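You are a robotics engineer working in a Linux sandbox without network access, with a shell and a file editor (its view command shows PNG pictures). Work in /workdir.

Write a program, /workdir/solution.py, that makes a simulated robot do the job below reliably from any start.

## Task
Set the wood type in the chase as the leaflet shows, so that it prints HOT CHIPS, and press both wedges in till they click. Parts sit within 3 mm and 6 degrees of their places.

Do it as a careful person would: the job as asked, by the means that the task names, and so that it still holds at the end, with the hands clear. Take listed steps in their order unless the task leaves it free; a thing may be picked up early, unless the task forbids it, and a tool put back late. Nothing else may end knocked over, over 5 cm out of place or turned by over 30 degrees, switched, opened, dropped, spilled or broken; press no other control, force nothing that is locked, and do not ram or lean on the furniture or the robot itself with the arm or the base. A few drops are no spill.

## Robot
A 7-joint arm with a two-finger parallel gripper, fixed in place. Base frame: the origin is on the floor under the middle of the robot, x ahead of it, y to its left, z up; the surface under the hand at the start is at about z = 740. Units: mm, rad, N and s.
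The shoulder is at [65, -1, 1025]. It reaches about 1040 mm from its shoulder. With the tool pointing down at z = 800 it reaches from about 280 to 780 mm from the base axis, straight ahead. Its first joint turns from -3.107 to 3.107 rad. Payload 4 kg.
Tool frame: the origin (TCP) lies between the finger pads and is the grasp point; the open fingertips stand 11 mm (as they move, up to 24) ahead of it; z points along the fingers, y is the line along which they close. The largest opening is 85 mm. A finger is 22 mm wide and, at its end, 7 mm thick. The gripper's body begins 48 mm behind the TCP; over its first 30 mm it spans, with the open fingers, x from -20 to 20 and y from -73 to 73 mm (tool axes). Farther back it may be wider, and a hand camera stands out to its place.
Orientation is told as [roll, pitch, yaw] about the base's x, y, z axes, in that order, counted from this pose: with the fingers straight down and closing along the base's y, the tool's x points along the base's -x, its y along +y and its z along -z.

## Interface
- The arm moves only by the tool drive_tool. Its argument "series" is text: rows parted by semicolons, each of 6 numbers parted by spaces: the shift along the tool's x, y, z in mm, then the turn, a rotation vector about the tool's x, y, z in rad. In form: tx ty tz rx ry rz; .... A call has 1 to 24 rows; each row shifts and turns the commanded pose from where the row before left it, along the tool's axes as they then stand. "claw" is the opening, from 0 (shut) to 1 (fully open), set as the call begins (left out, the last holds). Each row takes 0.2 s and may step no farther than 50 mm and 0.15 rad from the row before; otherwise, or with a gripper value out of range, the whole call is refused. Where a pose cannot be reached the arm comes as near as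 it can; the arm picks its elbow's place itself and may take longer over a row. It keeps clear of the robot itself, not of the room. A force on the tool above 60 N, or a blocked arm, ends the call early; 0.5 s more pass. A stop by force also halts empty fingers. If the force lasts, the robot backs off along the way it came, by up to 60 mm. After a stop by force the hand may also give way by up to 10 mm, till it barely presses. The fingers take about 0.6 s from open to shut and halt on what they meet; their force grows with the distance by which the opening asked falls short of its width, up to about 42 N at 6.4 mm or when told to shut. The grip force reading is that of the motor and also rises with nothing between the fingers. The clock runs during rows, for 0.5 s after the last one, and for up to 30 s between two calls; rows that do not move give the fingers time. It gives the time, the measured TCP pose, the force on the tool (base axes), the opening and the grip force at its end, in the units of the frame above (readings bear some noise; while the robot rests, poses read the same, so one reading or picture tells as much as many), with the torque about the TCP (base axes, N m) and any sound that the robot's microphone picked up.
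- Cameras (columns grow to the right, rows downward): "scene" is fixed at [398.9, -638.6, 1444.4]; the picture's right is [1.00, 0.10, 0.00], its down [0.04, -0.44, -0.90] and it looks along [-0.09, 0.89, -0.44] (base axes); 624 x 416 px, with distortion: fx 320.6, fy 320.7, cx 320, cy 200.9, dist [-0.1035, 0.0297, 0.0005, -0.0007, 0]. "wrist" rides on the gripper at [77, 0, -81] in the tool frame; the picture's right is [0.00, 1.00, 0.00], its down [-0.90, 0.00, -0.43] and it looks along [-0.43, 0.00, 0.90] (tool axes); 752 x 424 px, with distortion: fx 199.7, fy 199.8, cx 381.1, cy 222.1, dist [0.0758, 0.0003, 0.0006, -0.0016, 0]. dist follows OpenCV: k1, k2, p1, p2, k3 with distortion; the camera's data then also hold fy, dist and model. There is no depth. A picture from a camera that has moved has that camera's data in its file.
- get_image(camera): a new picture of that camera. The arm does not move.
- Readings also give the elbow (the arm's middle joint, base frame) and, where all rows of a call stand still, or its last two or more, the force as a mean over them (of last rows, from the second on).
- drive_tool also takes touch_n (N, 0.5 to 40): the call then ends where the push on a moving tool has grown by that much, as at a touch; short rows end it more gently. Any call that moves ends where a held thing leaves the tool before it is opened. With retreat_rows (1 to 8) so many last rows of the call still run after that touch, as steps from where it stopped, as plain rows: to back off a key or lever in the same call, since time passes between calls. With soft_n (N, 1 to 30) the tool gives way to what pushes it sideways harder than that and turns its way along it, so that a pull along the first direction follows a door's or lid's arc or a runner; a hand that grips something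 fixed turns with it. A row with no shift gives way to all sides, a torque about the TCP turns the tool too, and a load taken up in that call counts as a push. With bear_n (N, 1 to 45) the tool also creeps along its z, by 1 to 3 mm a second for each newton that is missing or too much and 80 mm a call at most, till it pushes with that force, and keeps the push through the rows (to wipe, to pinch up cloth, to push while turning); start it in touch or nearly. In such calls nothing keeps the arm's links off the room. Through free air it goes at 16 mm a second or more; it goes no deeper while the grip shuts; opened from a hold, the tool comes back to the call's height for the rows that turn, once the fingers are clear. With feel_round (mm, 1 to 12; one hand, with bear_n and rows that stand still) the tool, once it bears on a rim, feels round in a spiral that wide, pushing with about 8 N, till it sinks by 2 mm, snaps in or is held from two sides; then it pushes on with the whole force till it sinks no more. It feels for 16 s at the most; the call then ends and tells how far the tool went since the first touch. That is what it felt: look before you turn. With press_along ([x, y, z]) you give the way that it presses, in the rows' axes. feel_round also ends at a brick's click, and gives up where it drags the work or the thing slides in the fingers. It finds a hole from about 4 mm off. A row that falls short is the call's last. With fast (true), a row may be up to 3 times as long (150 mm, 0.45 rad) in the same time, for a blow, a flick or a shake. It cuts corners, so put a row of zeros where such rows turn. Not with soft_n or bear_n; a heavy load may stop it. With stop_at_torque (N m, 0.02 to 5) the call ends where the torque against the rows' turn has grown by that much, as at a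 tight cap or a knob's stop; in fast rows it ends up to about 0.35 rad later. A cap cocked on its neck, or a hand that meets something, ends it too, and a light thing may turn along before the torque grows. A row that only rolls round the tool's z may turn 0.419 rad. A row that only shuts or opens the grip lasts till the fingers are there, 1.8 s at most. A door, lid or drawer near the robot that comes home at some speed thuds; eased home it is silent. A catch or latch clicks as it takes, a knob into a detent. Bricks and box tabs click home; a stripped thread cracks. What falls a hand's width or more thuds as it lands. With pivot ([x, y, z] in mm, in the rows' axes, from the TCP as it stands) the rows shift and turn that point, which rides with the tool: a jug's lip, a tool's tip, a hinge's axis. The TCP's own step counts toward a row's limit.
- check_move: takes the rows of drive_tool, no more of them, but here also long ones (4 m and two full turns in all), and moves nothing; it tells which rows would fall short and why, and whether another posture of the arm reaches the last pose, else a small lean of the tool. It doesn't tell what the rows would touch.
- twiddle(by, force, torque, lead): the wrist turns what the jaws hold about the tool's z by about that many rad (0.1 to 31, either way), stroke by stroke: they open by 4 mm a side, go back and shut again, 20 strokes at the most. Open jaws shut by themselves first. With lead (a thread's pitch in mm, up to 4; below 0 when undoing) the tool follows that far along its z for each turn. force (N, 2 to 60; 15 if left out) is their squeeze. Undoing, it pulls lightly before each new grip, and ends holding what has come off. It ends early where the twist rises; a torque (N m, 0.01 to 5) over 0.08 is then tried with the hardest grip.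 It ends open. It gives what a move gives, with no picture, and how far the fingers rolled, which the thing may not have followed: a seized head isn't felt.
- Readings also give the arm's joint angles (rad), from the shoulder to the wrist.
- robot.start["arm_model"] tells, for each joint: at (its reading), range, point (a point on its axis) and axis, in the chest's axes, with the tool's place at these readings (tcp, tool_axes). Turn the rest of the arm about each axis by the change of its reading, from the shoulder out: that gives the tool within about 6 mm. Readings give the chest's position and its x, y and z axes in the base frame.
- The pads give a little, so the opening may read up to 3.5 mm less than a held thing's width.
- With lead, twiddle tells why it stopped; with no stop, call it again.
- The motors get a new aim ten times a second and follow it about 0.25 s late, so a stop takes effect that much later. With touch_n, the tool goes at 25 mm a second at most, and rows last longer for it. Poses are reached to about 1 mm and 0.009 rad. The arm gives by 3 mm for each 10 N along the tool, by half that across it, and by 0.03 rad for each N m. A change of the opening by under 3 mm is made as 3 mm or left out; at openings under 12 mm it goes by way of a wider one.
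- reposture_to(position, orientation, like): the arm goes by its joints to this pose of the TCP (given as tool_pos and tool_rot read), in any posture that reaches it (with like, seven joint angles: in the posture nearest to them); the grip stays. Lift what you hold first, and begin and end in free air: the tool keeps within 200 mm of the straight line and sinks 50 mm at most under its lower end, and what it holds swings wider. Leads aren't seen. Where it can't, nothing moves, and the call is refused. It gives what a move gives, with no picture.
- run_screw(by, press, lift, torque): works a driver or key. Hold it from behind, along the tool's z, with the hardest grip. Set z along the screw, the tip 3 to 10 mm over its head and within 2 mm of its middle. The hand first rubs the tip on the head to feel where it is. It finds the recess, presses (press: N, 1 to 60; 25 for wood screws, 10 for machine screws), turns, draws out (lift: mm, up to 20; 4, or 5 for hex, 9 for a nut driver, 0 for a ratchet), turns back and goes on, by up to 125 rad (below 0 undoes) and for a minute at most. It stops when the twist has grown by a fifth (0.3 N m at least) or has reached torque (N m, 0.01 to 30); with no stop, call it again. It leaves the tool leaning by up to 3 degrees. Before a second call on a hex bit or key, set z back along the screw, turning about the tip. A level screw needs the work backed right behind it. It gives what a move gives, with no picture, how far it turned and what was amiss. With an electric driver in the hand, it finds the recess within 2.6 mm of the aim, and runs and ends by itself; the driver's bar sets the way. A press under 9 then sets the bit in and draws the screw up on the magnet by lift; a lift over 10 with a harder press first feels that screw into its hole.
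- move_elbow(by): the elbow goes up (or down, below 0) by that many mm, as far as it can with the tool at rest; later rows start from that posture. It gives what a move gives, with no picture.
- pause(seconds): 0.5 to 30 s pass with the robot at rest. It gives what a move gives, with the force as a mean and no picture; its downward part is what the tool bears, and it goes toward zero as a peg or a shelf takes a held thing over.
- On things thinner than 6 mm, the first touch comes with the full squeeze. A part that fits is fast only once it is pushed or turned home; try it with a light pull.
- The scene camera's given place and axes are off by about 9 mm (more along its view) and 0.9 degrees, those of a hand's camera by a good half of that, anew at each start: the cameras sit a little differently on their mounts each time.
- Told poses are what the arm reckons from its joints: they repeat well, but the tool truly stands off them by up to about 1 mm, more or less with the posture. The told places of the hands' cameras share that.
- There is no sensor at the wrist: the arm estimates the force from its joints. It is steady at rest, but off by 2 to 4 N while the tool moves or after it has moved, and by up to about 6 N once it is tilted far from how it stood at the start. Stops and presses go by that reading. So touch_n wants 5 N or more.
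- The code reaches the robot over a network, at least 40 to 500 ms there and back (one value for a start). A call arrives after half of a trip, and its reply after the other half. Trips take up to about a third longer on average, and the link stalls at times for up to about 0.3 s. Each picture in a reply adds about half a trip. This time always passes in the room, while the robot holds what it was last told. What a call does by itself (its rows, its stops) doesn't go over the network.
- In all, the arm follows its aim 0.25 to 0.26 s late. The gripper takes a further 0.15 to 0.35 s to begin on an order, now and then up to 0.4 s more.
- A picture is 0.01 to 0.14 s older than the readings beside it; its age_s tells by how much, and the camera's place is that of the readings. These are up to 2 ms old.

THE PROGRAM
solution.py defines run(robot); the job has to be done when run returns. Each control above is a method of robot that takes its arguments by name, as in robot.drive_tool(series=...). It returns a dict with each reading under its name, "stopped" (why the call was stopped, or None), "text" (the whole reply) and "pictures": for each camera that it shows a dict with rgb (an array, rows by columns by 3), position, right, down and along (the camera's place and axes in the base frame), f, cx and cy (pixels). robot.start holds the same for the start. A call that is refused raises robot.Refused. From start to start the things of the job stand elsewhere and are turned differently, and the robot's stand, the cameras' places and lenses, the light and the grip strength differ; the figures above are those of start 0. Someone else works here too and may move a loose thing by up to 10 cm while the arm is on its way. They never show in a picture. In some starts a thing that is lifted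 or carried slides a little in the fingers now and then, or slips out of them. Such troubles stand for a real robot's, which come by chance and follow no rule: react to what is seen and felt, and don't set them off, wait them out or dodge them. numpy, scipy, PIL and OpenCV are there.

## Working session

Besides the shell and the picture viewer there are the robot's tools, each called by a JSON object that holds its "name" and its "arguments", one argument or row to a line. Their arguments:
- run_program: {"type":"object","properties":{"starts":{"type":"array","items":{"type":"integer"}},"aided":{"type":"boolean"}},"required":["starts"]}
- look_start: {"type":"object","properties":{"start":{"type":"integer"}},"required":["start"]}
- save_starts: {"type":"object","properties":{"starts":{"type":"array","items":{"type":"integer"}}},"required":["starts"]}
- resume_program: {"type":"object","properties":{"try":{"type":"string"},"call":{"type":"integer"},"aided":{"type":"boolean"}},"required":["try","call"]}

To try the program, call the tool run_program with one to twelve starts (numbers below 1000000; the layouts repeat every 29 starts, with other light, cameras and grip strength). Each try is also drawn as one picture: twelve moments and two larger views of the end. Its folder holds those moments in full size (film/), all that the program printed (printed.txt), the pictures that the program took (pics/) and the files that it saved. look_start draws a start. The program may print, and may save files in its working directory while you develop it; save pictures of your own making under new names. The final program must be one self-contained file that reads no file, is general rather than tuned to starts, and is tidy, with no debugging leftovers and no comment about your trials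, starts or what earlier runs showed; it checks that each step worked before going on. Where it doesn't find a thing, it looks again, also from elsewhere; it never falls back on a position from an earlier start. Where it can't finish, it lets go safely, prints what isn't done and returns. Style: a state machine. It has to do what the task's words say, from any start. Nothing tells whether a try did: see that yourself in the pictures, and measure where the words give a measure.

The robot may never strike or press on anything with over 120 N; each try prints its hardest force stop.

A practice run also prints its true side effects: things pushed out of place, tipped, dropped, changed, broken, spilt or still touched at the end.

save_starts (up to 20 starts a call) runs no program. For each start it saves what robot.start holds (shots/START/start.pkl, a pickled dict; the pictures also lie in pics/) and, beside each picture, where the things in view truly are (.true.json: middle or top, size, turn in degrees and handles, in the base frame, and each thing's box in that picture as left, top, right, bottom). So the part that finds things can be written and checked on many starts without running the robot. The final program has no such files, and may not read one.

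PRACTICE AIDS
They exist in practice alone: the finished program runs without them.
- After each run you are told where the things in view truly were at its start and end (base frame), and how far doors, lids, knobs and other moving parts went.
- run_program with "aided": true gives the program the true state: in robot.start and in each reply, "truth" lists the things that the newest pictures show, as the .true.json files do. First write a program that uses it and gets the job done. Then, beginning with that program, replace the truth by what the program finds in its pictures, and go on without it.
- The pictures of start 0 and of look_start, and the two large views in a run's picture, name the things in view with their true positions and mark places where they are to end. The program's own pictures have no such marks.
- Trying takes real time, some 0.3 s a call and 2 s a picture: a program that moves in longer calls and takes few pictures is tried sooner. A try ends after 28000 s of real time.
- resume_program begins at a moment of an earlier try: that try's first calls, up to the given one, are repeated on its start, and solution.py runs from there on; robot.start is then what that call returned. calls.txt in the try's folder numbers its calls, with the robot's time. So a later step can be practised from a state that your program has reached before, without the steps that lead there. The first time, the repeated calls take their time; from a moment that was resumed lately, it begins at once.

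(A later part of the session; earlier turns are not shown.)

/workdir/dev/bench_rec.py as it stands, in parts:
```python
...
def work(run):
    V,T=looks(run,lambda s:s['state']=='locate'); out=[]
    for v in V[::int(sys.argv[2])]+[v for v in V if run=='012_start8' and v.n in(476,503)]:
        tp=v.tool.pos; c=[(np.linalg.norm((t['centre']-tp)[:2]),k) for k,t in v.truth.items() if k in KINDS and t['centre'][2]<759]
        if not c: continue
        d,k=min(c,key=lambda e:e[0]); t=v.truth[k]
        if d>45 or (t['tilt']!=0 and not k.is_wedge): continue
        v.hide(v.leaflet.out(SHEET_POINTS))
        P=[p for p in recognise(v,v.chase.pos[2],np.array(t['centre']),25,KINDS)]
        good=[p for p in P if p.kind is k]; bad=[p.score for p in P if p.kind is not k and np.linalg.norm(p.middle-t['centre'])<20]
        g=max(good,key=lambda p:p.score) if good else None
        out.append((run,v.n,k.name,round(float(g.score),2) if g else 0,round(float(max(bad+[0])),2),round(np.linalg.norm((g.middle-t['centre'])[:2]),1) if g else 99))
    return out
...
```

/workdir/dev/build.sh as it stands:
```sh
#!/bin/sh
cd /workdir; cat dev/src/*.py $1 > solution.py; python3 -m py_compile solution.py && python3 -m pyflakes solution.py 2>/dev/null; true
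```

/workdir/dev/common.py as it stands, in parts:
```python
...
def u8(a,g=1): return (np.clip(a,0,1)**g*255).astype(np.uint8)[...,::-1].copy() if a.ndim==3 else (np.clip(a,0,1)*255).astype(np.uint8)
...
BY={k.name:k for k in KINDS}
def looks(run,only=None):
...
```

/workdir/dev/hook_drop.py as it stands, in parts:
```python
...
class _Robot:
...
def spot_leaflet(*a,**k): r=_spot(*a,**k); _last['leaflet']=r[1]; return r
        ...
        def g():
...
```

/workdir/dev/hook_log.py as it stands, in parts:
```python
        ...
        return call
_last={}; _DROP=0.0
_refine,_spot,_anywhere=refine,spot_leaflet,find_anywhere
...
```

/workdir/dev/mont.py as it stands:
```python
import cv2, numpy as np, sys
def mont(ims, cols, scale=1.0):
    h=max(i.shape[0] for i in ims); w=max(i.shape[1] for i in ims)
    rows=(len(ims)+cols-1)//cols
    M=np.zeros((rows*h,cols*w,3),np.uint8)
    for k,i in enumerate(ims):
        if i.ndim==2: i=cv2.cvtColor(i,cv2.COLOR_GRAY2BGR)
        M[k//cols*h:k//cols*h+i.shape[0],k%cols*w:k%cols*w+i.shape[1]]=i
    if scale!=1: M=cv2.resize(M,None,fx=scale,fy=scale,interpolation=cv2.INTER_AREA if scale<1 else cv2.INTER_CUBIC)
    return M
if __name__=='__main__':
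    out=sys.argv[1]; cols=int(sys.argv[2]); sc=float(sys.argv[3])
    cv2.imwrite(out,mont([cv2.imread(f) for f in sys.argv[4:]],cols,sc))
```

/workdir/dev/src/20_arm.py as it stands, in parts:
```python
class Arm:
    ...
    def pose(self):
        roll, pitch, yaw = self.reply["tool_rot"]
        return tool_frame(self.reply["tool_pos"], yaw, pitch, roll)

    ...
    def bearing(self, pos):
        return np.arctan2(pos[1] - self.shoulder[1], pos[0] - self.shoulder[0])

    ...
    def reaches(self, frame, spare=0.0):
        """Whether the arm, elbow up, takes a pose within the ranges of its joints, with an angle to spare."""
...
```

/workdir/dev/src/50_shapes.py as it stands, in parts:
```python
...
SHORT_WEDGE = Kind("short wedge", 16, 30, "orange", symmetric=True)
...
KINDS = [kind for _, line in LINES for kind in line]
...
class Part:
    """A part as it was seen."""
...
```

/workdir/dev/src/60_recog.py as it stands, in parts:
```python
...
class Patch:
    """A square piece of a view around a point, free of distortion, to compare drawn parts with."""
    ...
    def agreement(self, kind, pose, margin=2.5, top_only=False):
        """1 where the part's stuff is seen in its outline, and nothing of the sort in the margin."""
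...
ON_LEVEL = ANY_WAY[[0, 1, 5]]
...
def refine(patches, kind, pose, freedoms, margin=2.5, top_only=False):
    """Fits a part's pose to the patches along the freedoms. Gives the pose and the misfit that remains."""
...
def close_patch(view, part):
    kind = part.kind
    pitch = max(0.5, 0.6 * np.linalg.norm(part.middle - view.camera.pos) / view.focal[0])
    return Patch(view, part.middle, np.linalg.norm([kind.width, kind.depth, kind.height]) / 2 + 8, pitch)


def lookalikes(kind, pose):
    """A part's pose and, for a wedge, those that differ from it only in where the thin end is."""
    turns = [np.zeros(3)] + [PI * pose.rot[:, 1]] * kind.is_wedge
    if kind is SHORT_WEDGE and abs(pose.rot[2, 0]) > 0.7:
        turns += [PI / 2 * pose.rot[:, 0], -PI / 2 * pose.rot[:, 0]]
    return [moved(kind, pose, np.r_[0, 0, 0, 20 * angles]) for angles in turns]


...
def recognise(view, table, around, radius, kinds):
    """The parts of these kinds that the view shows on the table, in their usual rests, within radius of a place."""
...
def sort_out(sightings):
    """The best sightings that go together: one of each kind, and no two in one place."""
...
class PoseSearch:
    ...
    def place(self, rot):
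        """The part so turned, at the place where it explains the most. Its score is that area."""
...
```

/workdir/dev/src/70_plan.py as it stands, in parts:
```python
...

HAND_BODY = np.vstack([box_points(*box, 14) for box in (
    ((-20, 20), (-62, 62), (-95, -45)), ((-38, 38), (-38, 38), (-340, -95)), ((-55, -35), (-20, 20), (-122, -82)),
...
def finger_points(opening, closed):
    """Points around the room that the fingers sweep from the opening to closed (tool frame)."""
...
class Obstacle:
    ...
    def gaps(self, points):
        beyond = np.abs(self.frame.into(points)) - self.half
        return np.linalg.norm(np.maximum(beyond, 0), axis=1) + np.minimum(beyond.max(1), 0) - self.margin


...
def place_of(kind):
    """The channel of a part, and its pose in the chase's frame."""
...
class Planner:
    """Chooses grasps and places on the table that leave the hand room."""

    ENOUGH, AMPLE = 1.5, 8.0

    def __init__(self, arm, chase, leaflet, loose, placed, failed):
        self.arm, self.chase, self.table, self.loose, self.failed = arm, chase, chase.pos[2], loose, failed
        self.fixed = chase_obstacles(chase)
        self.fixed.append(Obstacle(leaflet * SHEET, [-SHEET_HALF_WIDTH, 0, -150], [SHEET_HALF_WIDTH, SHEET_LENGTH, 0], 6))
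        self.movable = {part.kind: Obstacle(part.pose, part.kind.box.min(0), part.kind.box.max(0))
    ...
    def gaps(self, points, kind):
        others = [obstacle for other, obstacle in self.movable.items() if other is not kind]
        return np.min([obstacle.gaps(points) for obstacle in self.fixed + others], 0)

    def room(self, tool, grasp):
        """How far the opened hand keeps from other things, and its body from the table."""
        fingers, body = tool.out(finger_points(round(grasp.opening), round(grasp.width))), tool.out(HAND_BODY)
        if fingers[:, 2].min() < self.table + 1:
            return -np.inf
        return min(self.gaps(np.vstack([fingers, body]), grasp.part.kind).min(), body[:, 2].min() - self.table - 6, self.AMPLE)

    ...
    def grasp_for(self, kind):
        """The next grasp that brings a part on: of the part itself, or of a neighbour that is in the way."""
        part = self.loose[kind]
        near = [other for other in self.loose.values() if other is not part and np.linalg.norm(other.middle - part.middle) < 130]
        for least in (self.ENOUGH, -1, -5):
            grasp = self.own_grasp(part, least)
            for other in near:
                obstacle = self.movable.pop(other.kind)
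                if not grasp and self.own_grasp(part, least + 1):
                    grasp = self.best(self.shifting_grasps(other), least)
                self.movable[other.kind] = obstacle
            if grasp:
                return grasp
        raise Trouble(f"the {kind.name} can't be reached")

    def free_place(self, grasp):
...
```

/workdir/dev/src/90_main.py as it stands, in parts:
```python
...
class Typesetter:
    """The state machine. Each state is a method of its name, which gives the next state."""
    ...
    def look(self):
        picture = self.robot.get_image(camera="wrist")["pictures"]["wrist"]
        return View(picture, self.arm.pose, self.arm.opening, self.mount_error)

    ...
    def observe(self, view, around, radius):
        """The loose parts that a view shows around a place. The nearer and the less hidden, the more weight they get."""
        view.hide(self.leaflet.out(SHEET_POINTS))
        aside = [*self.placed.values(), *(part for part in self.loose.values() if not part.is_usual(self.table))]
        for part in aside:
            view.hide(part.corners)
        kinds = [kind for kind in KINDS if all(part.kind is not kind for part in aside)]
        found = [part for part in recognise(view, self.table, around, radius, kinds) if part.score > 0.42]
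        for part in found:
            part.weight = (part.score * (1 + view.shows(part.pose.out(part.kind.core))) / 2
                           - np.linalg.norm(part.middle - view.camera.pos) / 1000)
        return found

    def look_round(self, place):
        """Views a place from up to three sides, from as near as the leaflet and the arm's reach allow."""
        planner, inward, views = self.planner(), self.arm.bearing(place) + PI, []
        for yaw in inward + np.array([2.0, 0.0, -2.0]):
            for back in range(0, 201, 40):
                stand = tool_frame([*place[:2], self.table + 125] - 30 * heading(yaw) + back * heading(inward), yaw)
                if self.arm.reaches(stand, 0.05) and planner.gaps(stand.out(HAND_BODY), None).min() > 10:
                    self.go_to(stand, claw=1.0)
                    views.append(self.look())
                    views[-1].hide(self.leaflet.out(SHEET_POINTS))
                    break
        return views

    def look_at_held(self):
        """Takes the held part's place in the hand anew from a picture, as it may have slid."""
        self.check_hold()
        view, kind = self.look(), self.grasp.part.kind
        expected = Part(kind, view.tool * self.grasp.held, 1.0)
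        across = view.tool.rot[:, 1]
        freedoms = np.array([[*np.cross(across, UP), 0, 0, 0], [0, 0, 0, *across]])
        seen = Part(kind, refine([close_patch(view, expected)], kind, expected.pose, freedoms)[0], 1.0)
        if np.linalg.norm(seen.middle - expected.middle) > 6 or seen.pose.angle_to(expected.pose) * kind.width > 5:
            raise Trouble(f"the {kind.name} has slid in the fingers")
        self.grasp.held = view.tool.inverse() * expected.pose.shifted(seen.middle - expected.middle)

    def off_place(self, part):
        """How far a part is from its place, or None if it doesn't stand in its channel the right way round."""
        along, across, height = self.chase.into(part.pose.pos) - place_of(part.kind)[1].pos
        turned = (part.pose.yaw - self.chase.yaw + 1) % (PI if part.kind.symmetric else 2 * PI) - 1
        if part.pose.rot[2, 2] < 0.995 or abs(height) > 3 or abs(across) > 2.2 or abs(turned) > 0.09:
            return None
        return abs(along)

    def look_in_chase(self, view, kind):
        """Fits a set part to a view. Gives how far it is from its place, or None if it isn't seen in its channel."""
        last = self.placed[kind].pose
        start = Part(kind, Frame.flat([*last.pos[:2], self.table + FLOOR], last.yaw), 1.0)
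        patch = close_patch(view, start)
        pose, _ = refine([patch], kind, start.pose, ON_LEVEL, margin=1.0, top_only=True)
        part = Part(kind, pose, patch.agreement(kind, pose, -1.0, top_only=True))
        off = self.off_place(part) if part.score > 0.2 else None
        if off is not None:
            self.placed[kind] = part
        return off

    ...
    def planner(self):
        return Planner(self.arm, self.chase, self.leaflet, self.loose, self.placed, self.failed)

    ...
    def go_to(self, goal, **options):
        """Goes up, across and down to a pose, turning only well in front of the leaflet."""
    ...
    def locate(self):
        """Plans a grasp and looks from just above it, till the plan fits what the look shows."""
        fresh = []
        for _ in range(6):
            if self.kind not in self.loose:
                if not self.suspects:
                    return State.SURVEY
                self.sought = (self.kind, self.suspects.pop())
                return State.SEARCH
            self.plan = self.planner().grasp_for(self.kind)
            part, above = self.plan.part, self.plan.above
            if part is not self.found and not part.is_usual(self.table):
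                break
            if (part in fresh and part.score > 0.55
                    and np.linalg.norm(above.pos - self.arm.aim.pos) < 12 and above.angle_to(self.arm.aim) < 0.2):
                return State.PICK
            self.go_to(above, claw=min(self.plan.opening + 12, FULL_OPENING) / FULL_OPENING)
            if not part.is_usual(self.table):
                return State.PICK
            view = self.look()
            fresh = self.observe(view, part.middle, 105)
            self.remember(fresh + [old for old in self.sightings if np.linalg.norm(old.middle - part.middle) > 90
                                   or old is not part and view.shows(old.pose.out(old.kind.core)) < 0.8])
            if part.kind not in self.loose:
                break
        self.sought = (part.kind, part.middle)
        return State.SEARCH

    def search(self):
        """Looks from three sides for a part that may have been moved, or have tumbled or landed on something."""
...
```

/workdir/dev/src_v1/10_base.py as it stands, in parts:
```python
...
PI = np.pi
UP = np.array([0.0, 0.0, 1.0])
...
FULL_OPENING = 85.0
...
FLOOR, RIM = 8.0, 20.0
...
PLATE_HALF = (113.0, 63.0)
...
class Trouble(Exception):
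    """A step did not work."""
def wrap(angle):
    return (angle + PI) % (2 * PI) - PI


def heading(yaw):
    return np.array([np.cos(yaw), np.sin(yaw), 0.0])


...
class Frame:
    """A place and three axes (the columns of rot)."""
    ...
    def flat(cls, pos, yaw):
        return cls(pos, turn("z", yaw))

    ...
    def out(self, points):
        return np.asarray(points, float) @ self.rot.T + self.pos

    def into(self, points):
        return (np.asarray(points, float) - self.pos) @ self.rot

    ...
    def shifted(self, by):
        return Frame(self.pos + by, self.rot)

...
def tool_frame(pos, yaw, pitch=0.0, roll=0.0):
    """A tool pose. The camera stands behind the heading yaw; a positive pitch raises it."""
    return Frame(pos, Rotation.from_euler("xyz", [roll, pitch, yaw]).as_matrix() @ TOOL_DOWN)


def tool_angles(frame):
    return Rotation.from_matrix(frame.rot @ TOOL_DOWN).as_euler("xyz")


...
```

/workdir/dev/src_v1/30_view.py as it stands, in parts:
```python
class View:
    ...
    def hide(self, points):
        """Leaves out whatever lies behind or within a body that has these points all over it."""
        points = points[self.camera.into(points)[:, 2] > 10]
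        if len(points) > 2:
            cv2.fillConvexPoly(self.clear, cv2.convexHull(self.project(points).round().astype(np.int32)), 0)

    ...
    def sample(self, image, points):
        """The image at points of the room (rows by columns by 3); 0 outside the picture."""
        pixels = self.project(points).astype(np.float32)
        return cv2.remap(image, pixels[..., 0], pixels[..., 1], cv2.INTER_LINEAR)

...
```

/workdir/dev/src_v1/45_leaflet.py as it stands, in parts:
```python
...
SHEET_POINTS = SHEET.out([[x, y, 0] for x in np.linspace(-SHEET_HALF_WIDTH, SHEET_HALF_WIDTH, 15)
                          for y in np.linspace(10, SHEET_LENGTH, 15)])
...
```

```bash
cd /workdir/dev; python3 - <<'E'
def sub(f,a,b):
    s=open(f).read(); assert s.count(a)==1,(f,a,s.count(a)); open(f,'w').write(s.replace(a,b))
m='src/90_main.py'; p='src/70_plan.py'
s=open(m).read(); i=s.index('    def look_round(self'); j=s.index('    def look_at_held(self')
s=s[:i]+'''    def look_round(self, place):
        views = []
        for stand in self.planner().stands_round(np.array([*place[:2], self.table + 20])):
            self.go_to(stand, claw=1.0)
            views.append(self.look())
            views[-1].hide(self.leaflet.out(SHEET_POINTS))
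        return views

'''+s[j:]
open(m,'w').write(s)
s=open(p).read().rstrip('\n')+'''

    def stands_round(self, place):
        """Up to three tool poses from which the camera has a clear view of a place, each from another side."""
        hand, distance, stands = np.vstack([HAND_BODY, finger_points(FULL_OPENING, FULL_OPENING)]), 210, []
        inward = self.arm.bearing(place) + PI
        for yaw in inward + np.arange(16) * PI / 8:
            for pitch in (-0.15, 0.15, 0.5, 0.8):
                tool = tool_frame([0, 0, 0], yaw, pitch)
                ray = tool.rot @ LINE_OF_SIGHT
                tool = tool.shifted(place - distance * ray - tool.out(CAMERA_ON_HAND))
                if (self.arm.reaches(tool, 0.05) and self.gaps(tool.out(hand), None).min() > 12
                        and self.gaps(place - np.outer(np.linspace(60, distance, 8), ray), None).min() > 0):
                    stands.append((tool, ray, pitch))
        chosen = []
        for side in (2.0, 0.0, -2.0):
            wanted = 0.5 * heading(inward + side) - 0.87 * UP
            if stands:
                tool, taken, _ = min(stands, key=lambda stand: np.linalg.norm(stand[1] - wanted) + 0.2 * stand[2])
                chosen.append(tool)
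                stands = [stand for stand in stands if np.linalg.norm(stand[1] - taken) > 0.3]
        return chosen
'''
open(p,'w').write(s)
sub(p,'''HAND_BODY = np''','''CAMERA_ON_HAND, LINE_OF_SIGHT = np.array([77.0, 0, -81]), np.array([-0.358, 0, 0.934])
HAND_BODY = np''')
sub(p,'"""Chooses grasps and places on the table that leave the hand room."""','"""Chooses grasps, places on the table and views that leave the hand room."""')
sub(m,'''        found = [part for part in recognise(view, self.table, around, radius, kinds) if part.score > 0.42]
''','''        found = [part for part in recognise(view, self.table, around, radius, kinds)
                 if part.score > 0.5 and (np.abs(self.chase.into(part.middle)[:2]) > PLATE_HALF).any()]
''')
sub(m,"if (part in fresh and part.score > 0.55","if (part in fresh and part.score > 0.66")
E
cat > t26.py <<'E'
from common import *
class FA(Arm):
    def __init__(s): s.shoulder=np.array([60,0,1025.]); s.aim=tool_frame([0,0,0],-PI/4)
for run in('012_start8','012_start2'):
    V,T=looks(run,lambda s:s['state']=='search' and s['n']<300); v=V[0]; c=v.chase
    P=Planner(FA(),c,v.leaflet,{},{},[]); t0=time.time()
    for xy in((-194,82),(0,0),(0,125),(300,150),(-340,0),(-240,-215),(0,-215),(300,-215),(-300,200)):
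        pl=c.out([*xy,20]); S=P.stands_round(pl)
        print(xy,[(round(np.degrees(wrap(tool_angles(s)[2]-c.yaw))),round(tool_angles(s)[1],2),round(c.into(s.pos)[2])) for s in S],[round(np.degrees(np.arccos(a.rot@LINE_OF_SIGHT@(b.rot@LINE_OF_SIGHT)))) for a,b in zip(S,S[1:]+S[:1])])
    print(time.time()-t0)
E
python3 t26.py | sed 's/np.float64//g'
cat > bench_survey.py <<'E'
from common import *
import multiprocessing as mp
cv2.setNumThreads(1)
def work(run):
    V,T=looks(run,lambda s:s['state']=='survey'); V=V[:8]; c=V[0].chase; T={}
    for v in V: T.update(v.truth)
    L=spot_leaflet(V[5:7],c)[0]
    j=Typesetter.__new__(Typesetter); j.chase=c; j.leaflet=L; j.placed={}; j.loose={}
    S=[p for i,v in enumerate(V) for p in j.observe(v,c.out([[-270,-90,90,270,270,90,-90,-270][i],-90 if i<4 else 110,0]),180)]
    B=sort_out(S); 
    return run,[(k.name,round(float(B[k].score),2),round(np.linalg.norm((B[k].middle-T[k]['centre'])[:2]))) if k in B else (k.name,0,99) for k in KINDS]
for run,R in mp.Pool(2).map(work,[d.split('/')[-1] for a in sys.argv[1].split(',') for d in sorted(glob.glob(f'../runs/{a}*'))],1): print(run,min(r[1] for r in R),[r for r in R if r[2]>4 or r[1]<.7])
E
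time python3 bench_survey.py 010,011,012
```

```text
(-194, 82) [(-115, (0.8), 99), (-25, (0.5), 120), (-47, (0.8), 99)] [26, 18, 27]
(0, 0) [(30, (-0.15), 134), (-83, (0.15), 134), (165, (-0.15), 134)] [36, 36, 54]
(0, 125) [(-129, (0.8), 99), (-39, (0.5), 120), (-61, (0.8), 99)] [26, 18, 27]
(300, 150) [(-150, (0.8), 99), (-83, (0.5), 120), (-60, (0.8), 99)] [23, 18, 35]
(-340, 0) [(-102, (0.8), 99), (-12, (0.5), 120), (-35, (0.8), 99)] [26, 18, 27]
(-240, -215) [(59, (-0.15), 134), (-54, (-0.15), 134), (-166, (-0.15), 134)] [48, 48, 54]
(0, -215) [(33, (-0.15), 134), (-79, (-0.15), 134), (168, (-0.15), 134)] [48, 48, 54]
(300, -215) [(-4, (-0.15), 134), (-116, (-0.15), 134), (131, (-0.15), 134)] [48, 48, 54]
010_start10 0.82 []
010_start12 0.81 []
010_start14 0.82 []
010_start25 0.79 []
011_start1 0.77 []
011_start4 0.78 []
012_start2 0.85 []
012_start5 0.75 [('short wedge', 0.98, 6)]
012_start7 0.78 []
012_start8 0.75 []/workdir/dev/t26.py:9: RuntimeWarning: invalid value encountered in arccos
  print(xy,[(round(np.degrees(wrap(tool_angles(s)[2]-c.yaw))),round(tool_angles(s)[1],2),round(c.into(s.pos)[2])) for s in S],[round(np.degrees(np.arccos(a.rot@LINE_OF_SIGHT@(b.rot@LINE_OF_SIGHT)))) for a,b in zip(S,S[1:]+S[:1])])
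Traceback (most recent call last):
  File "/workdir/dev/t26.py", line 9, in <module>
    print(xy,[(round(np.degrees(wrap(tool_angles(s)[2]-c.yaw))),round(tool_angles(s)[1],2),round(c.into(s.pos)[2])) for s in S],[round(np.degrees(np.arccos(a.rot@LINE_OF_SIGHT@(b.rot@LINE_OF_SIGHT)))) for a,b in zip(S,S[1:]+S[:1])])
                                                                                                                                 ~~~~~^^^^^^^^^^^^^^^^^^^^^^^^^^^^^^^^^^^^^^^^^^^^^^^^^^^^^^^^^^^^^^^^^^
ValueError: cannot convert float NaN to integer

real	1m47.319s
user	3m19.628s
sys	0m1.748s
```

```bash
cd /workdir; n=$(grep -n -m1 "^LOCATE short" runs/012_start5/log.txt | cut -d: -f1); sed -n "$n,+22p" runs/012_start5/log.txt | sed -E 's/miss\[[^]]*\] //; s/F\[[^]]*\] //' | cut -c1-120;  grep "  short w" runs/012_start5/log.txt; cd dev; cat > t27.py <<'E'
from common import *
V,T=looks('012_start5',lambda s:s['state']=='locate' and s['kind']=='short wedge'); ims=[]
for v in V[:6]:
    t=v.truth[SHORT_WEDGE]; c=np.array(t['centre']); pa=Patch(v,c,45,.45); ims.append(u8(v.sample(v.rgb,pa.grid),.7))
    print(v.n,[(p.kind.name,p.rest,round(float(p.score),2),v.chase.into(p.middle).round()[:2].tolist(),round(np.degrees(np.arctan2(p.pose.rot[1,1],p.pose.rot[0,1])))) for p in recognise(v,v.chase.pos[2],c,25,KINDS)])
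cv2.imwrite('/tmp/a.png',np.hstack(ims))
E
python3 t27.py
```

```text
LOCATE short wedge
SEARCH short wedge
  122 t216 rows20 cl1 at[-64.4,-228.6,125.6] rpy[-0.2,0.2,51.6] w85.2 j[0.7,1.9]  T[-44.0,-211.4,7.6]/90  
  124 t220 rows17 cl1 at[-60.2,-178.3,125.5] rpy[0.1,-0.2,-63.1] w85.2 j[0.8,0.3]  T[-44.0,-211.4,7.6]/90  
  126 t224 rows17 cl1 at[-15.5,-203.9,124.9] rpy[-0.1,-0.3,-177.4] w85.2 j[0.8,-1.4]  T[-44.0,-211.4,7.6]/90  
 found short wedge side [-45,-213,8] tilt 91 yaw -79 sc 1.00 true [-44,-211,8] tilt 90 yaw -72 ->CHOOSE
 cpu 9.7
CHOOSE short wedge
LOCATE short wedge
  128 t236 rows4 cl0.65 at[-44.8,-213.3,73.6] rpy[0.3,0.1,-162.3] w55.2 j[0.7,-1.2]   
  129 t237 rows1  at[-45.0,-213.0,68.9] rpy[0.3,0.1,-162.4] w55.2 j[0.7,-1.2]   
 plan short wedge side shift pitch 0 score 0.96 [ -44.8 -212.4    8. ] room 8.0
PICK short wedge
  131 t240 rows3 cl0.51 at[-44.6,-212.3,56.8] rpy[0.3,0.1,-162.4] w43.1 j[0.6,-1.2]  T[-44.0,-211.4,7.6]/90  
  132 t242 rows7 to10 at[-44.5,-212.7,26.5] rpy[-0.1,-0.3,-162.3] w43.1 j[0.5,-1.1]  T[-44.0,-211.4,7.6]/90  
  133 t244 rows1 cl0 at[-44.6,-212.8,26.8] rpy[-0.2,-0.3,-162.3] w34.1 j[0.5,-1.1]  T[-44.7,-212.1,7.6]/90  
SET_DOWN short wedge
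  134 t245 rows3  at[-45.3,-212.2,77.8] rpy[-0.2,-0.3,-162.3] w34.1 j[0.7,-1.2]  T[-0.0,0.8,-0.4]/90  
  135 t250 rows19  at[0.0,-140.1,76.9] rpy[-0.1,0.0,-27.7] w34.1 j[0.7,0.8]  T[-1.7,0.9,-0.5]/90  
  136 t251 rows1  at[-0.5,-139.8,66.9] rpy[0.2,-0.3,-27.1] w34.1 j[0.7,0.8]  T[-1.3,0.5,-0.5]/91  
  137 t253 rows7 to8 at[-0.1,-140.6,32.6] rpy[0.2,-0.4,-27.1] w34.1 j[0.6,0.7]  T[-1.7,1.4,-0.2]/90  
  138 t255 rows9 to6 at[-0.1,-140.5,26.6] rpy[0.2,-0.3,-27.1] w34.1 j[0.6,0.7]  T[-1.7,1.3,-0.2]/90 stopped in row 9: th
  139 t257 rows1 se1 at[-0.2,-140.4,26.6] rpy[0.2,-0.3,-27.1] w34.1 j[0.6,0.7]  T[-1.6,1.2,-0.2]/90  
   short wedge head [ -46. -205.] 0.97 0.65
130 [('short wedge', 'side', 0.99, [-45.0, -212.0], 153), ('short wedge', 'upright', 0.88, [-39.0, -210.0], -114)]
145 [('short wedge', 'side', 0.99, [-2.0, -141.0], -72), ('short wedge', 'upright', 0.82, [0.0, -147.0], -160)]
158 [('short wedge', 'upright', 0.99, [-1.0, -141.0], -117), ('short wedge', 'side', 0.86, [-6.0, -144.0], 152)]
```

View /tmp/a.png

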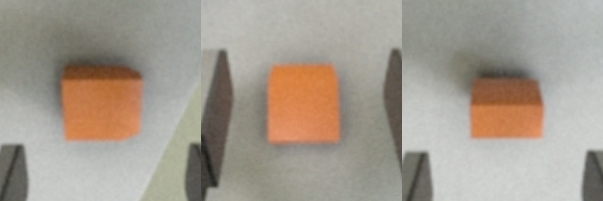

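```bash
cd /workdir/dev; cat > bench_check.py <<'E'
from common import *
import multiprocessing as mp, collections
cv2.setNumThreads(1)
def work(run):
    V,T=looks(run,lambda s:s['state'] in('check','review') and s.get('known')); out=[]
    for v in V:
        c=v.chase
        for n,p,r,sc in v.s['known']:
            k=BY[n]; f=Frame(p,r)
            if np.linalg.norm(c.into(p)-place_of(k)[1].pos)>4 or (v.state=='check' and k is not v.kind): continue
            res=[]
            for flip in (0,PI)[:1 if k.symmetric else 2]:
                st=Part(k,Frame.flat([*p[:2],c.pos[2]+FLOOR],f.yaw+flip),1); pa=close_patch(v,st)
                pose,_=refine([pa],k,st.pose,ON_LEVEL,margin=1.0,top_only=True); res.append(pa.agreement(k,pose,-1.0,top_only=True))
            out.append((v.state,n,res[0],res[-1] if len(res)>1 else -9))
    return out
R=[r for o in mp.Pool(2).map(work,[d.split('/')[-1] for a in sys.argv[1].split(',') for d in sorted(glob.glob(f'../runs/{a}*'))],1) for r in o]
D=collections.defaultdict(list)
for r in R: D[r[1],r[0]].append(r[2:])
for k,v in sorted(D.items()): v=np.array(v); print(k,len(v),f"min {v[:,0].min():.2f} med {np.median(v[:,0]):.2f}",f"flip max {v[:,1].max():.2f}" if v[0,1]>-9 else '')
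E
time python3 bench_check.py 011,012
```

```text
('large C', 'check') 5 min 0.59 med 0.89 flip max 0.88
('large C', 'review') 8 min 0.62 med 0.90 flip max 0.93
('large H', 'check') 5 min 0.78 med 0.81 
('large H', 'review') 14 min 0.86 med 0.89 
('large I', 'check') 6 min 0.69 med 0.73 
('large I', 'review') 16 min 0.90 med 0.94 
('large P', 'check') 4 min 0.78 med 0.82 flip max -0.05
('large P', 'review') 17 min 0.94 med 0.95 flip max 0.03
('large S', 'check') 5 min 0.93 med 0.94 
('large S', 'review') 28 min 0.80 med 0.96 
('long wedge', 'check') 4 min 1.00 med 1.00 
('long wedge', 'review') 4 min 1.00 med 1.00 
('picture block', 'check') 6 min 0.89 med 0.92 flip max 0.40
('picture block', 'review') 54 min 0.74 med 0.93 flip max 0.42
('short wedge', 'check') 5 min 1.00 med 1.00 
('short wedge', 'review') 29 min 1.00 med 1.00 
('small H', 'check') 6 min 0.81 med 0.84 
('small H', 'review') 35 min 0.83 med 0.87 
('small O', 'check') 6 min 0.83 med 0.85 
('small O', 'review') 45 min 0.83 med 0.86 
('small T', 'check') 6 min 0.84 med 0.86 flip max 0.47
('small T', 'review') 47 min 0.86 med 0.89 flip max 0.48
real	0m51.640s
user	1m28.070s
sys	0m0.794s
```

```bash
cd /workdir/dev; python3 - <<'E'
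def sub(f,a,b):
    s=open(f).read(); assert s.count(a)==1,(f,a,s.count(a)); open(f,'w').write(s.replace(a,b))
r='src/60_recog.py'; m='src/90_main.py'; p='src/70_plan.py'
sub(r,'''    """A part's pose and, for a wedge, those that differ from it only in where the thin end is."""
    turns = [np.zeros(3)] + [PI * pose.rot[:, 1]] * kind.is_wedge
''','''    """A part's pose, and those that differ from it only in the way round of its letter or in a wedge's thin end."""
    turns = [np.zeros(3)]
    if not kind.symmetric:
        turns.append(PI * pose.rot[:, 2])
    if kind.is_wedge:
        turns.append(PI * pose.rot[:, 1])
''')
sub(m,'''        start = Part(kind, Frame.flat([*last.pos[:2], self.table + FLOOR], last.yaw), 1.0)
        patch = close_patch(view, start)
        pose, _ = refine([patch], kind, start.pose, ON_LEVEL, margin=1.0, top_only=True)
        part = Part(kind, pose, patch.agreement(kind, pose, -1.0, top_only=True))
        off = self.off_place(part) if part.score > 0.2 else None
''','''        patch = close_patch(view, self.placed[kind])
        starts = [Frame.flat([*last.pos[:2], self.table + FLOOR], last.yaw + way)
                  for way in ((0,) if kind.symmetric else (0, PI))]
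        poses = [refine([patch], kind, start, ON_LEVEL, margin=1.0, top_only=True)[0] for start in starts]
        part = max((Part(kind, pose, patch.agreement(kind, pose, -1.0, top_only=True)) for pose in poses),
                   key=lambda part: part.score)
        off = self.off_place(part) if part.score > 0.45 else None
''')
sub(p,'''            if grasp:
                return grasp
        raise Trouble(f"the {kind.name} can't be reached")
''','''            if grasp:
                return grasp
        return None
''')
sub(m,'''            self.plan = self.planner().grasp_for(self.kind)
            part, above = self.plan.part, self.plan.above
''','''            self.plan = self.planner().grasp_for(self.kind)
            if not self.plan:
                part = self.loose[self.kind]
                if part is self.found:
                    raise Trouble(f"the {self.kind.name} can't be reached")
                break
            part, above = self.plan.part, self.plan.above
''')
b='bench_rec.py'
sub(b,"        out.append((run,","        if g and not k.is_wedge and abs((np.degrees(g.pose.yaw)-t['yaw']+20)%(180 if k.symmetric else 360)-20)>4: print('YAW',run,v.n,k.name,np.degrees(g.pose.yaw),t['yaw'],g.score)\n        out.append((run,")
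E
time python3 bench_rec.py 010,011,012 1
```

```text
010_start12 392 long wedge 0.94 0.89 1.1
picture block: n11 min 0.90 med 0.92 margin 0.90; small T: n19 min 0.86 med 0.89 margin 0.30; small O: n16 min 0.85 med 0.88 margin 0.45; small H: n15 min 0.84 med 0.87 margin 0.25; short wedge: n29 min 0.98 med 0.99 margin 0.29; large S: n11 min 0.90 med 0.95 margin 0.32; large P: n13 min 0.79 med 0.92 margin 0.25; large I: n13 min 0.89 med 0.91 margin 0.33; large H: n19 min 0.75 med 0.88 margin 0.23; large C: n20 min 0.86 med 0.93 margin 0.23; long wedge: n22 min 0.94 med 0.99 margin 0.05; 
real	2m34.424s
user	4m31.245s
sys	0m0.906s
```

```bash
cd /workdir/dev; cat > b2.py <<'E'
import sys,glob,re,numpy as np
for d in sorted(glob.glob(f'/workdir/runs/{sys.argv[1]}*')):
    L=open(d+'/log.txt').read().split('\n'); out=[]; n={}; low=1; rv=''
    for l in L:
        w=l.split()
        if l[:1].isalpha() and w[0].isupper(): n[w[0]]=n.get(w[0],0)+1
        if l.startswith(' plan'):
            m=re.search(r'plan (.*?) (upright|side|other side|end|other end|head) (\w+) pitch (\S+) score (\S+).*room (\S+)',l); low=min(low,float(m[5]))
            if float(m[6])<1.5: out.append(f'{m[1]} {m[3]} room {m[6]}')
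        elif l.startswith(('TROUBLE','Trace')) and 'injected' not in l: out.append(l.replace('TROUBLE ','').replace('the arm was stopped on its way (stopped in ','(').replace('; the commanded pose is now the measured one','')[:110])
        elif l.startswith(' found'):
            m=re.search(r'(\[.*?\]) tilt (\d+) yaw \S+ sc (\S+)(?: true (\[.*?\]) tilt (\d+))?',l)
            if not m or float(m[3])<.72 or m[4] and (np.linalg.norm(np.subtract(eval(m[1]),eval(m[4])))>4.5 or abs(int(m[2])-int(m[5]))>8): out.append(l[:120])
        elif l.startswith(' review'):
            rv=' '.join(re.findall(r'\((-?[\d.]+),',l))
            if not l.endswith('[]'): out.append('R '+rv+l[l.rfind('['):])
    print('==',d.split('/')[-1],{k:n.get(k,0) for k in('SURVEY','PICK','SEARCH','ADJUST','RECOVER')},'low',low,'end',rv); [print('   ',o) for i,o in enumerate(out) if o not in out[:i]]
E
sed 's/_DROP=0.0/_DROP=0.35/' hook_log.py > hook_drop.py; ./build.sh dev/hook_drop.py
```

```text
(no output)
```

{"name": "run_program", "arguments": {
  "starts": [9,13,15,16],
  "aided": true
}}

```text
start 9: the program ran to its end; ended at 1276 s after 631 calls; force stops 0; side effects: none; picture: runs/013_start9/film.png
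truly, at the start (base frame, mm): chip picture block middle [105.0, 422.0, 752.0], turned -133.0 degrees; small letter t block middle [581.0, 234.0, 752.0], turned 4.0 degrees; small letter o block middle [372.0, 562.0, 752.0], turned 79.0 degrees; small letter h block middle [297.0, 242.0, 752.0], turned -78.0 degrees; large letter s block middle [453.0, 98.0, 752.0], turned -111.0 degrees; large letter p block middle [169.0, 342.0, 752.0], turned 119.0 degrees; large letter i block middle [542.0, 131.0, 752.0], turned -154.0 degrees; large letter h block middle [492.0, 435.0, 752.0], turned -59.0 degrees; large letter c block middle [472.0, 201.0, 752.0], turned 113.0 degrees; short wedge middle [271.0, 355.0, 748.0], turned -33.0 degrees; long wedge middle [551.0, 362.0, 748.0], turned -147.0 degrees; tube lid middle [-16.0, 535.0, 748.0], turned -45.0 degrees; tube lid middle [46.0, 598.0, 748.0], turned -45.0 degrees; fake chip stack middle [-73.0, 592.0, 758.0], turned -45.0 degrees; tube lid middle [108.0, 660.0, 748.0], turned -45.0 degrees
truly, at the end (base frame, mm): chip picture block middle [384.0, 438.0, 760.0], turned -45.0 degrees; small letter t block middle [417.0, 404.0, 760.0], turned -45.0 degrees; small letter o block middle [435.0, 386.0, 760.0], turned 135.0 degrees; small letter h block middle [455.0, 367.0, 760.0], turned -45.0 degrees; large letter s block middle [333.0, 415.0, 760.0], turned -45.0 degrees; large letter p block middle [354.0, 394.0, 760.0], turned -45.0 degrees; large letter i block middle [372.0, 377.0, 760.0], turned 135.0 degrees; large letter h block middle [391.0, 357.0, 760.0], turned -45.0 degrees; large letter c block middle [416.0, 332.0, 760.0], turned -45.0 degrees; short wedge middle [470.0, 351.0, 765.0],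 turned -45.0 degrees; long wedge middle [434.0, 314.0, 765.0], turned 135.0 degrees; title type leaflet middle [578.0, 589.0, 873.0], turned -51.0 degrees; proof card middle [744.0, 327.0, 741.0], turned -52.0 degrees; tube lid middle [46.0, 598.0, 748.0], turned -45.0 degrees; tube lid middle [108.0, 660.0, 748.0], turned -45.0 degrees
INSERT: injected drop
INSERT: injected drop
INSERT: injected drop
INSERT: injected drop
INSERT: injected drop
The type is set and both wedges have clicked.

start 13: the program ran to its end; ended at 241 s after 115 calls; force stops 0; side effects: none; picture: runs/013_start13/film.png
truly, at the start (base frame, mm): chip picture block middle [264.0, 542.0, 752.0], turned -178.0 degrees; small letter t block middle [577.0, 569.0, 752.0], turned 69.0 degrees; small letter o block middle [467.0, 649.0, 752.0], turned 76.0 degrees; small letter h block middle [413.0, 403.0, 752.0], turned -80.0 degrees; large letter s block middle [683.0, 289.0, 752.0], turned 31.0 degrees; large letter p block middle [330.0, 480.0, 752.0], turned -84.0 degrees; large letter i block middle [523.0, 312.0, 752.0], turned -7.0 degrees; large letter h block middle [318.0, 666.0, 752.0], turned 49.0 degrees; large letter c block middle [653.0, 386.0, 752.0], turned -13.0 degrees; short wedge middle [388.0, 588.0, 748.0], turned -77.0 degrees; long wedge middle [575.0, 171.0, 748.0], turned 91.0 degrees; tube lid middle [90.0, 641.0, 748.0], turned -45.0 degrees; tube lid middle [152.0, 704.0, 748.0], turned -45.0 degrees; fake chip stack middle [33.0, 698.0, 758.0], turned -45.0 degrees
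truly, at the end (base frame, mm): chip picture block middle [490.0, 544.0, 760.0], turned -45.0 degrees; small letter t block middle [509.0, 638.0, 752.0], turned 69.0 degrees; small letter o block middle [467.0, 649.0, 752.0], turned 76.0 degrees; small letter h block middle [413.0, 403.0, 752.0], turned -80.0 degrees; large letter s block middle [683.0, 289.0, 752.0], turned 31.0 degrees; large letter p block middle [330.0, 480.0, 752.0], turned -84.0 degrees; large letter i block middle [523.0, 312.0, 752.0], turned -7.0 degrees; large letter h block middle [318.0, 666.0, 752.0], turned 49.0 degrees; large letter c block middle [653.0, 386.0, 752.0], turned -13.0 degrees; short wedge middle [388.0, 588.0, 748.0], turned -77.0 degrees; long wedge middle [575.0, 171.0, 748.0], turned 91.0 degrees; title type leaflet middle [636.0, 728.0, 873.0], turned -41.0 degrees; proof card middle [850.0, 433.0, 741.0], turned -52.0 degrees; tube lid middle [152.0, 704.0, 748.0], turned -45.0 degrees; tube lid middle [214.0, 766.0, 748.0], turned -45.0 degrees
PICK: the fingers met something on their way to the small O
LOCATE: the small T can't be reached
LOCATE: the small T can't be reached
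LOCATE: the small T can't be reached
LOCATE: the small T can't be reached
LOCATE: the small T can't be reached
LOCATE: the small T can't be reached
LOCATE: the small T can't be reached
LOCATE: the small T can't be reached
LOCATE: the small T can't be reached
LOCATE: the small T can't be reached
Not done: small T, small O, small H, short wedge, large S, large P, large I, large H, large C, long wedge

start 15: the program ran to its end; ended at 951 s after 443 calls; force stops 0; side effects: none; picture: runs/013_start15/film.png
truly, at the start (base frame, mm): chip picture block middle [165.0, 419.0, 752.0], turned -132.0 degrees; small letter t block middle [602.0, 342.0, 752.0], turned -141.0 degrees; small letter o block middle [300.0, 706.0, 752.0], turned -46.0 degrees; small letter h block middle [245.0, 436.0, 752.0], turned 144.0 degrees; large letter s block middle [682.0, 300.0, 752.0], turned -167.0 degrees; large letter p block middle [302.0, 324.0, 752.0], turned 33.0 degrees; large letter i block middle [480.0, 236.0, 752.0], turned 51.0 degrees; large letter h block middle [351.0, 658.0, 752.0], turned 25.0 degrees; large letter c block middle [506.0, 326.0, 752.0], turned -58.0 degrees; short wedge middle [392.0, 318.0, 748.0], turned 44.0 degrees; long wedge middle [394.0, 220.0, 748.0], turned 31.0 degrees; tube lid middle [-16.0, 606.0, 748.0], turned -45.0 degrees; tube lid middle [46.0, 668.0, 748.0], turned -45.0 degrees; tube lid middle [108.0, 730.0, 748.0], turned -45.0 degrees; fake chip stack middle [-73.0, 663.0, 758.0], turned -45.0 degrees; fake chip stack middle [-11.0, 725.0, 758.0], turned -45.0 degrees
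truly, at the end (base frame, mm): chip picture block middle [384.0, 508.0, 760.0], turned -45.0 degrees; small letter t block middle [417.0, 475.0, 760.0], turned -45.0 degrees; small letter o block middle [435.0, 457.0, 760.0], turned 136.0 degrees; small letter h block middle [455.0, 437.0, 760.0], turned 135.0 degrees; large letter s block middle [333.0, 486.0, 760.0], turned 135.0 degrees; large letter p block middle [354.0, 465.0, 760.0], turned -45.0 degrees; large letter i block middle [372.0, 447.0, 760.0], turned 135.0 degrees; large letter h block middle [392.0, 427.0, 760.0], turned -45.0 degrees; large letter c block middle [416.0, 402.0, 760.0], turned -45.0 degrees; short wedge middle [470.0, 422.0, 765.0], turned -45.0 degrees; long wedge middle [434.0, 385.0, 765.0], turned -45.0 degrees; title type leaflet middle [558.0, 682.0, 873.0], turned -43.0 degrees; proof card middle [744.0, 398.0, 741.0], turned -52.0 degrees; tube lid middle [46.0, 668.0, 748.0], turned -45.0 degrees; tube lid middle [108.0, 730.0, 748.0], turned -45.0 degrees
INSERT: injected drop
INSERT: injected drop
The type is set and both wedges have clicked.

start 16: the program ran to its end; ended at 1482 s after 718 calls; force stops 0; side effects: none; picture: runs/013_start16/film.png
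truly, at the start (base frame, mm): chip picture block middle [683.0, 307.0, 752.0], turned -150.0 degrees; small letter t block middle [571.0, 261.0, 752.0], turned -123.0 degrees; small letter o block middle [282.0, 366.0, 752.0], turned 87.0 degrees; small letter h block middle [317.0, 456.0, 752.0], turned 141.0 degrees; large letter s block middle [458.0, 244.0, 752.0], turned -93.0 degrees; large letter p block middle [279.0, 543.0, 752.0], turned -77.0 degrees; large letter i block middle [368.0, 313.0, 752.0], turned 170.0 degrees; large letter h block middle [196.0, 608.0, 752.0], turned 70.0 degrees; large letter c block middle [579.0, 334.0, 752.0], turned -124.0 degrees; short wedge middle [408.0, 286.0, 748.0], turned 112.0 degrees; long wedge middle [605.0, 206.0, 748.0], turned -14.0 degrees; tube lid middle [54.0, 606.0, 748.0], turned -45.0 degrees; tube lid middle [117.0, 668.0, 748.0], turned -45.0 degrees; title type leaflet middle [587.0, 645.0, 873.0], turned -42.0 degrees; tube lid middle [179.0, 730.0, 748.0], turned -45.0 degrees
truly, at the end (base frame, mm): chip picture block middle [455.0, 508.0, 760.0], turned -45.0 degrees; small letter t block middle [489.0, 475.0, 760.0], turned -45.0 degrees; small letter o block middle [507.0, 457.0, 760.0], turned 135.0 degrees; small letter h block middle [526.0, 438.0, 760.0], turned -45.0 degrees; large letter s block middle [404.0, 486.0, 760.0], turned 135.0 degrees; large letter p block middle [425.0, 464.0, 760.0], turned -45.0 degrees; large letter i block middle [443.0, 447.0, 760.0], turned 135.0 degrees; large letter h block middle [462.0, 428.0, 760.0], turned 135.0 degrees; large letter c block middle [487.0, 403.0, 760.0], turned -45.0 degrees; short wedge middle [541.0, 422.0, 765.0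], turned 135.0 degrees; long wedge middle [504.0, 385.0, 765.0], turned 135.0 degrees; title type leaflet middle [587.0, 645.0, 873.0], turned -42.0 degrees; proof card middle [815.0, 398.0, 741.0], turned -52.0 degrees; tube lid middle [117.0, 668.0, 748.0], turned -45.0 degrees; tube lid middle [179.0, 730.0, 748.0], turned -45.0 degrees
INSERT: injected drop
SET_DOWN: the arm was stopped on its way (stopped in row 24: the held thing left the tool; the commanded pose is now the measured one)
INSERT: injected drop
INSERT: injected drop
INSERT: injected drop
INSERT: injected drop
SET_DOWN: the arm was stopped on its way (stopped in row 4: the held thing left the tool; the commanded pose is now the measured one)
INSERT: injected drop
INSERT: injected drop
The type is set and both wedges have clicked.
```

```bash
cd /workdir/dev; python3 b2.py 013
```

```text
== 013_start13 {'SURVEY': 1, 'PICK': 2, 'SEARCH': 3, 'ADJUST': 0, 'RECOVER': 10} low 0.87 end -0.6
    small O shift room -4.7
    the fingers met something on their way to the small O
    the small T can't be reached
== 013_start15 {'SURVEY': 1, 'PICK': 24, 'SEARCH': 5, 'ADJUST': 1, 'RECOVER': 2} low 0.8 end -0.3 -0.8 -0.8 0.1 -0.7 -0.3 -0.8 -0.5 0.1 0.5 -0.6
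== 013_start16 {'SURVEY': 1, 'PICK': 36, 'SEARCH': 21, 'ADJUST': 3, 'RECOVER': 9} low 0.88 end -0.4 0.5 0.4 0.2 -0.5 -0.6 -0.2 -0.6 -0.7 0.3 -0.5
    (row 24: the held thing left the tool)
    large H shift room 1.1
    (row 4: the held thing left the tool)
== 013_start9 {'SURVEY': 2, 'PICK': 31, 'SEARCH': 16, 'ADJUST': 3, 'RECOVER': 5} low 0.69 end -0.3 -0.5 -0.7 0.3 -0.6 -0.3 -0.7 -1.0 -1.1 -0.4 -0.6
     found large S upright [241,-161,11] tilt 0 yaw 115 sc 0.71 true [242,-161,12] tilt 0 yaw -66 ->CHOOSE
```

```bash
cd /workdir; n=$(grep -n -m1 "^LOCATE small T" runs/013_start13/log.txt | cut -d: -f1); grep -m1 leaflet runs/013_start13/log.txt;  grep -m1 " chase" runs/013_start13/log.txt; sed -n "$n,+52p" runs/013_start13/log.txt | sed -E 's/miss\[[^]]*\] //; s/F\[[^]]*\] //' | cut -c1-130; cd dev; cat > t28.py <<'E'
from common import *
V,T=looks('013_start13',lambda s:s['n']>60); print([(v.n,v.state) for v in V])
ims=[u8(v.rgb)[:330,130:630] for v in V[:2]+V[4:8]]
cv2.imwrite('/tmp/a.png',np.vstack([np.hstack(ims[:3]),np.hstack(ims[3:6])]))
E
python3 t28.py
```

```text
 leaflet [-68. 164.   0.] -40.9 0.83 suspects [[267.0, 218.0]]
 chase [501.87 488.11 740.52] -44.96 [ 6.75  9.03  7.71  0.2   0.71 -0.33]
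LOCATE small T
  58 t112 rows17 cl0.6 at[-2.7,105.2,76.3] rpy[-0.2,17.0,-66.4] w50.8 j[1.1,0.6]   
  59 t113 rows1  at[-1.9,104.5,70.4] rpy[-0.2,17.0,-66.4] w50.8 j[1.0,0.6]   
SEARCH small T
  61 t115 rows1  at[-1.9,104.2,75.5] rpy[-0.2,17.0,-66.4] w50.8 j[1.1,0.6]  T[-102.3,109.7,11.5]/0  
  62 t120 rows21 cl1 at[-60.1,47.9,98.5] rpy[-0.3,45.9,-132.5] w85.1 j[0.6,-0.9]  T[-102.3,109.7,11.5]/0  
  64 t126 rows24 cl1 at[38.8,70.6,119.5] rpy[0.1,28.5,-42.1] w85.1 j[1.0,1.3]  T[-102.3,109.7,11.5]/0  
  66 t130 rows15 cl1 at[31.7,33.4,99.1] rpy[0.1,45.8,-64.5] w85.1 j[0.0,1.7]  T[-102.3,109.7,11.5]/0  
 found small T upright [-103,109,11] tilt 2 yaw 113 sc 0.94 true [-102,110,11] tilt 0 yaw 113 ->SEARCH
 cpu 9.3
SEARCH small T
  68 t146 rows22 cl1 at[-151.4,39.4,98.1] rpy[-0.2,45.7,-125.0] w85.1 j[0.6,-1.0]  T[-102.3,109.7,11.5]/0  
  70 t152 rows24 cl1 at[-56.6,75.1,120.3] rpy[0.1,28.5,-34.8] w85.1 j[1.0,1.3]  T[-102.3,109.7,11.5]/0  
  72 t156 rows15 cl1 at[-57.1,37.6,99.6] rpy[0.3,46.0,-57.4] w85.1 j[0.0,1.7]  T[-102.3,109.7,11.5]/0  
 found small T upright [-103,109,12] tilt 1 yaw 113 sc 0.89 true [-102,110,11] tilt 0 yaw 113 ->CHOOSE
 cpu 9.2
CHOOSE small T
LOCATE small T
  74 t168 rows5 cl0.6 at[-130.4,74.7,73.3] rpy[0.3,51.5,-58.3] w51.2 j[-0.3,1.8]   
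  75 t169 rows1  at[-130.9,75.3,68.0] rpy[0.3,51.6,-58.5] w51.2 j[-0.3,1.8]   
 plan small O upright shift pitch 0.75 score 0.87 [-138.3   87.5   11.4] room -4.7
PICK small T
  77 t172 rows2 cl0.46 at[-130.9,76.4,58.5] rpy[-0.1,43.2,-58.6] w39.3 j[0.1,1.6]  T[-102.3,109.7,11.5]/0  
  78 t174 rows7 to10 at[-131.7,77.0,39.5] rpy[0.1,43.1,-58.5] w39.3 j[0.1,1.6]  T[-100.9,111.1,11.5]/0 stopped in row 7: the force
TROUBLE the fingers met something on their way to the small O
RECOVER small T
  79 t176 rows3  at[-130.8,75.8,75.2] rpy[-0.1,43.1,-58.6] w39.3 j[0.2,1.5]  T[-100.9,111.1,11.5]/0  
CHOOSE small T
REVIEW small T
  80 t180 rows15 cl1 at[-1.3,-45.2,125.2] rpy[0.1,0.0,-89.9] w85.1 j[1.3,0.3]   
 review [(-0.3, 0.94)] []
CHOOSE small T
LOCATE small T
SEARCH small T
  82 t186 rows15 cl1 at[-150.1,39.9,98.5] rpy[0.0,45.7,-125.0] w85.1 j[0.6,-0.9]  T[-100.9,111.1,11.5]/0  
  84 t192 rows24 cl1 at[-56.7,76.5,120.1] rpy[0.4,28.6,-34.9] w85.1 j[1.0,1.3]  T[-100.9,111.1,11.5]/0  
  86 t197 rows15 cl1 at[-57.6,37.9,99.2] rpy[-0.1,45.6,-57.8] w85.1 j[0.1,1.7]  T[-100.9,111.1,11.5]/0  
 found small T upright [-101,110,11] tilt 1 yaw 114 sc 0.89 true [-101,111,11] tilt 0 yaw 114 ->CHOOSE
 cpu 12.0
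CHOOSE small T
LOCATE small T
TROUBLE the small T can't be reached
RECOVER small T
  88 t210 rows1  at[-58.2,37.5,99.0] rpy[-0.1,45.6,-57.8] w85.1 j[0.1,1.8]  T[-100.9,111.1,11.5]/0  
CHOOSE small T
REVIEW small T
  89 t214 rows14 cl1 at[-0.2,-44.7,125.3] rpy[0.0,0.0,-90.0] w85.1 j[1.2,0.2]   
 review [(-0.3, 0.94)] []
CHOOSE small T
LOCATE small T
TROUBLE the small T can't be reached
RECOVER small T
  91 t217 rows1  at[0.7,-44.5,125.5] rpy[0.0,0.0,-90.0] w85.1 j[1.2,0.2]  T[-100.9,111.1,11.5]/0  
[(63, 'search'), (65, 'search'), (67, 'search'), (69, 'search'), (71, 'search'), (73, 'search'), (76, 'locate'), (81, 'review'), (83, 'search'), (85, 'search'), (87, 'search'), (90, 'review'), (93, 'review'), (96, 'review'), (99, 'review'), (102, 'review'), (105, 'review'), (108, 'review'), (111, 'review'), (114, 'review')]
```

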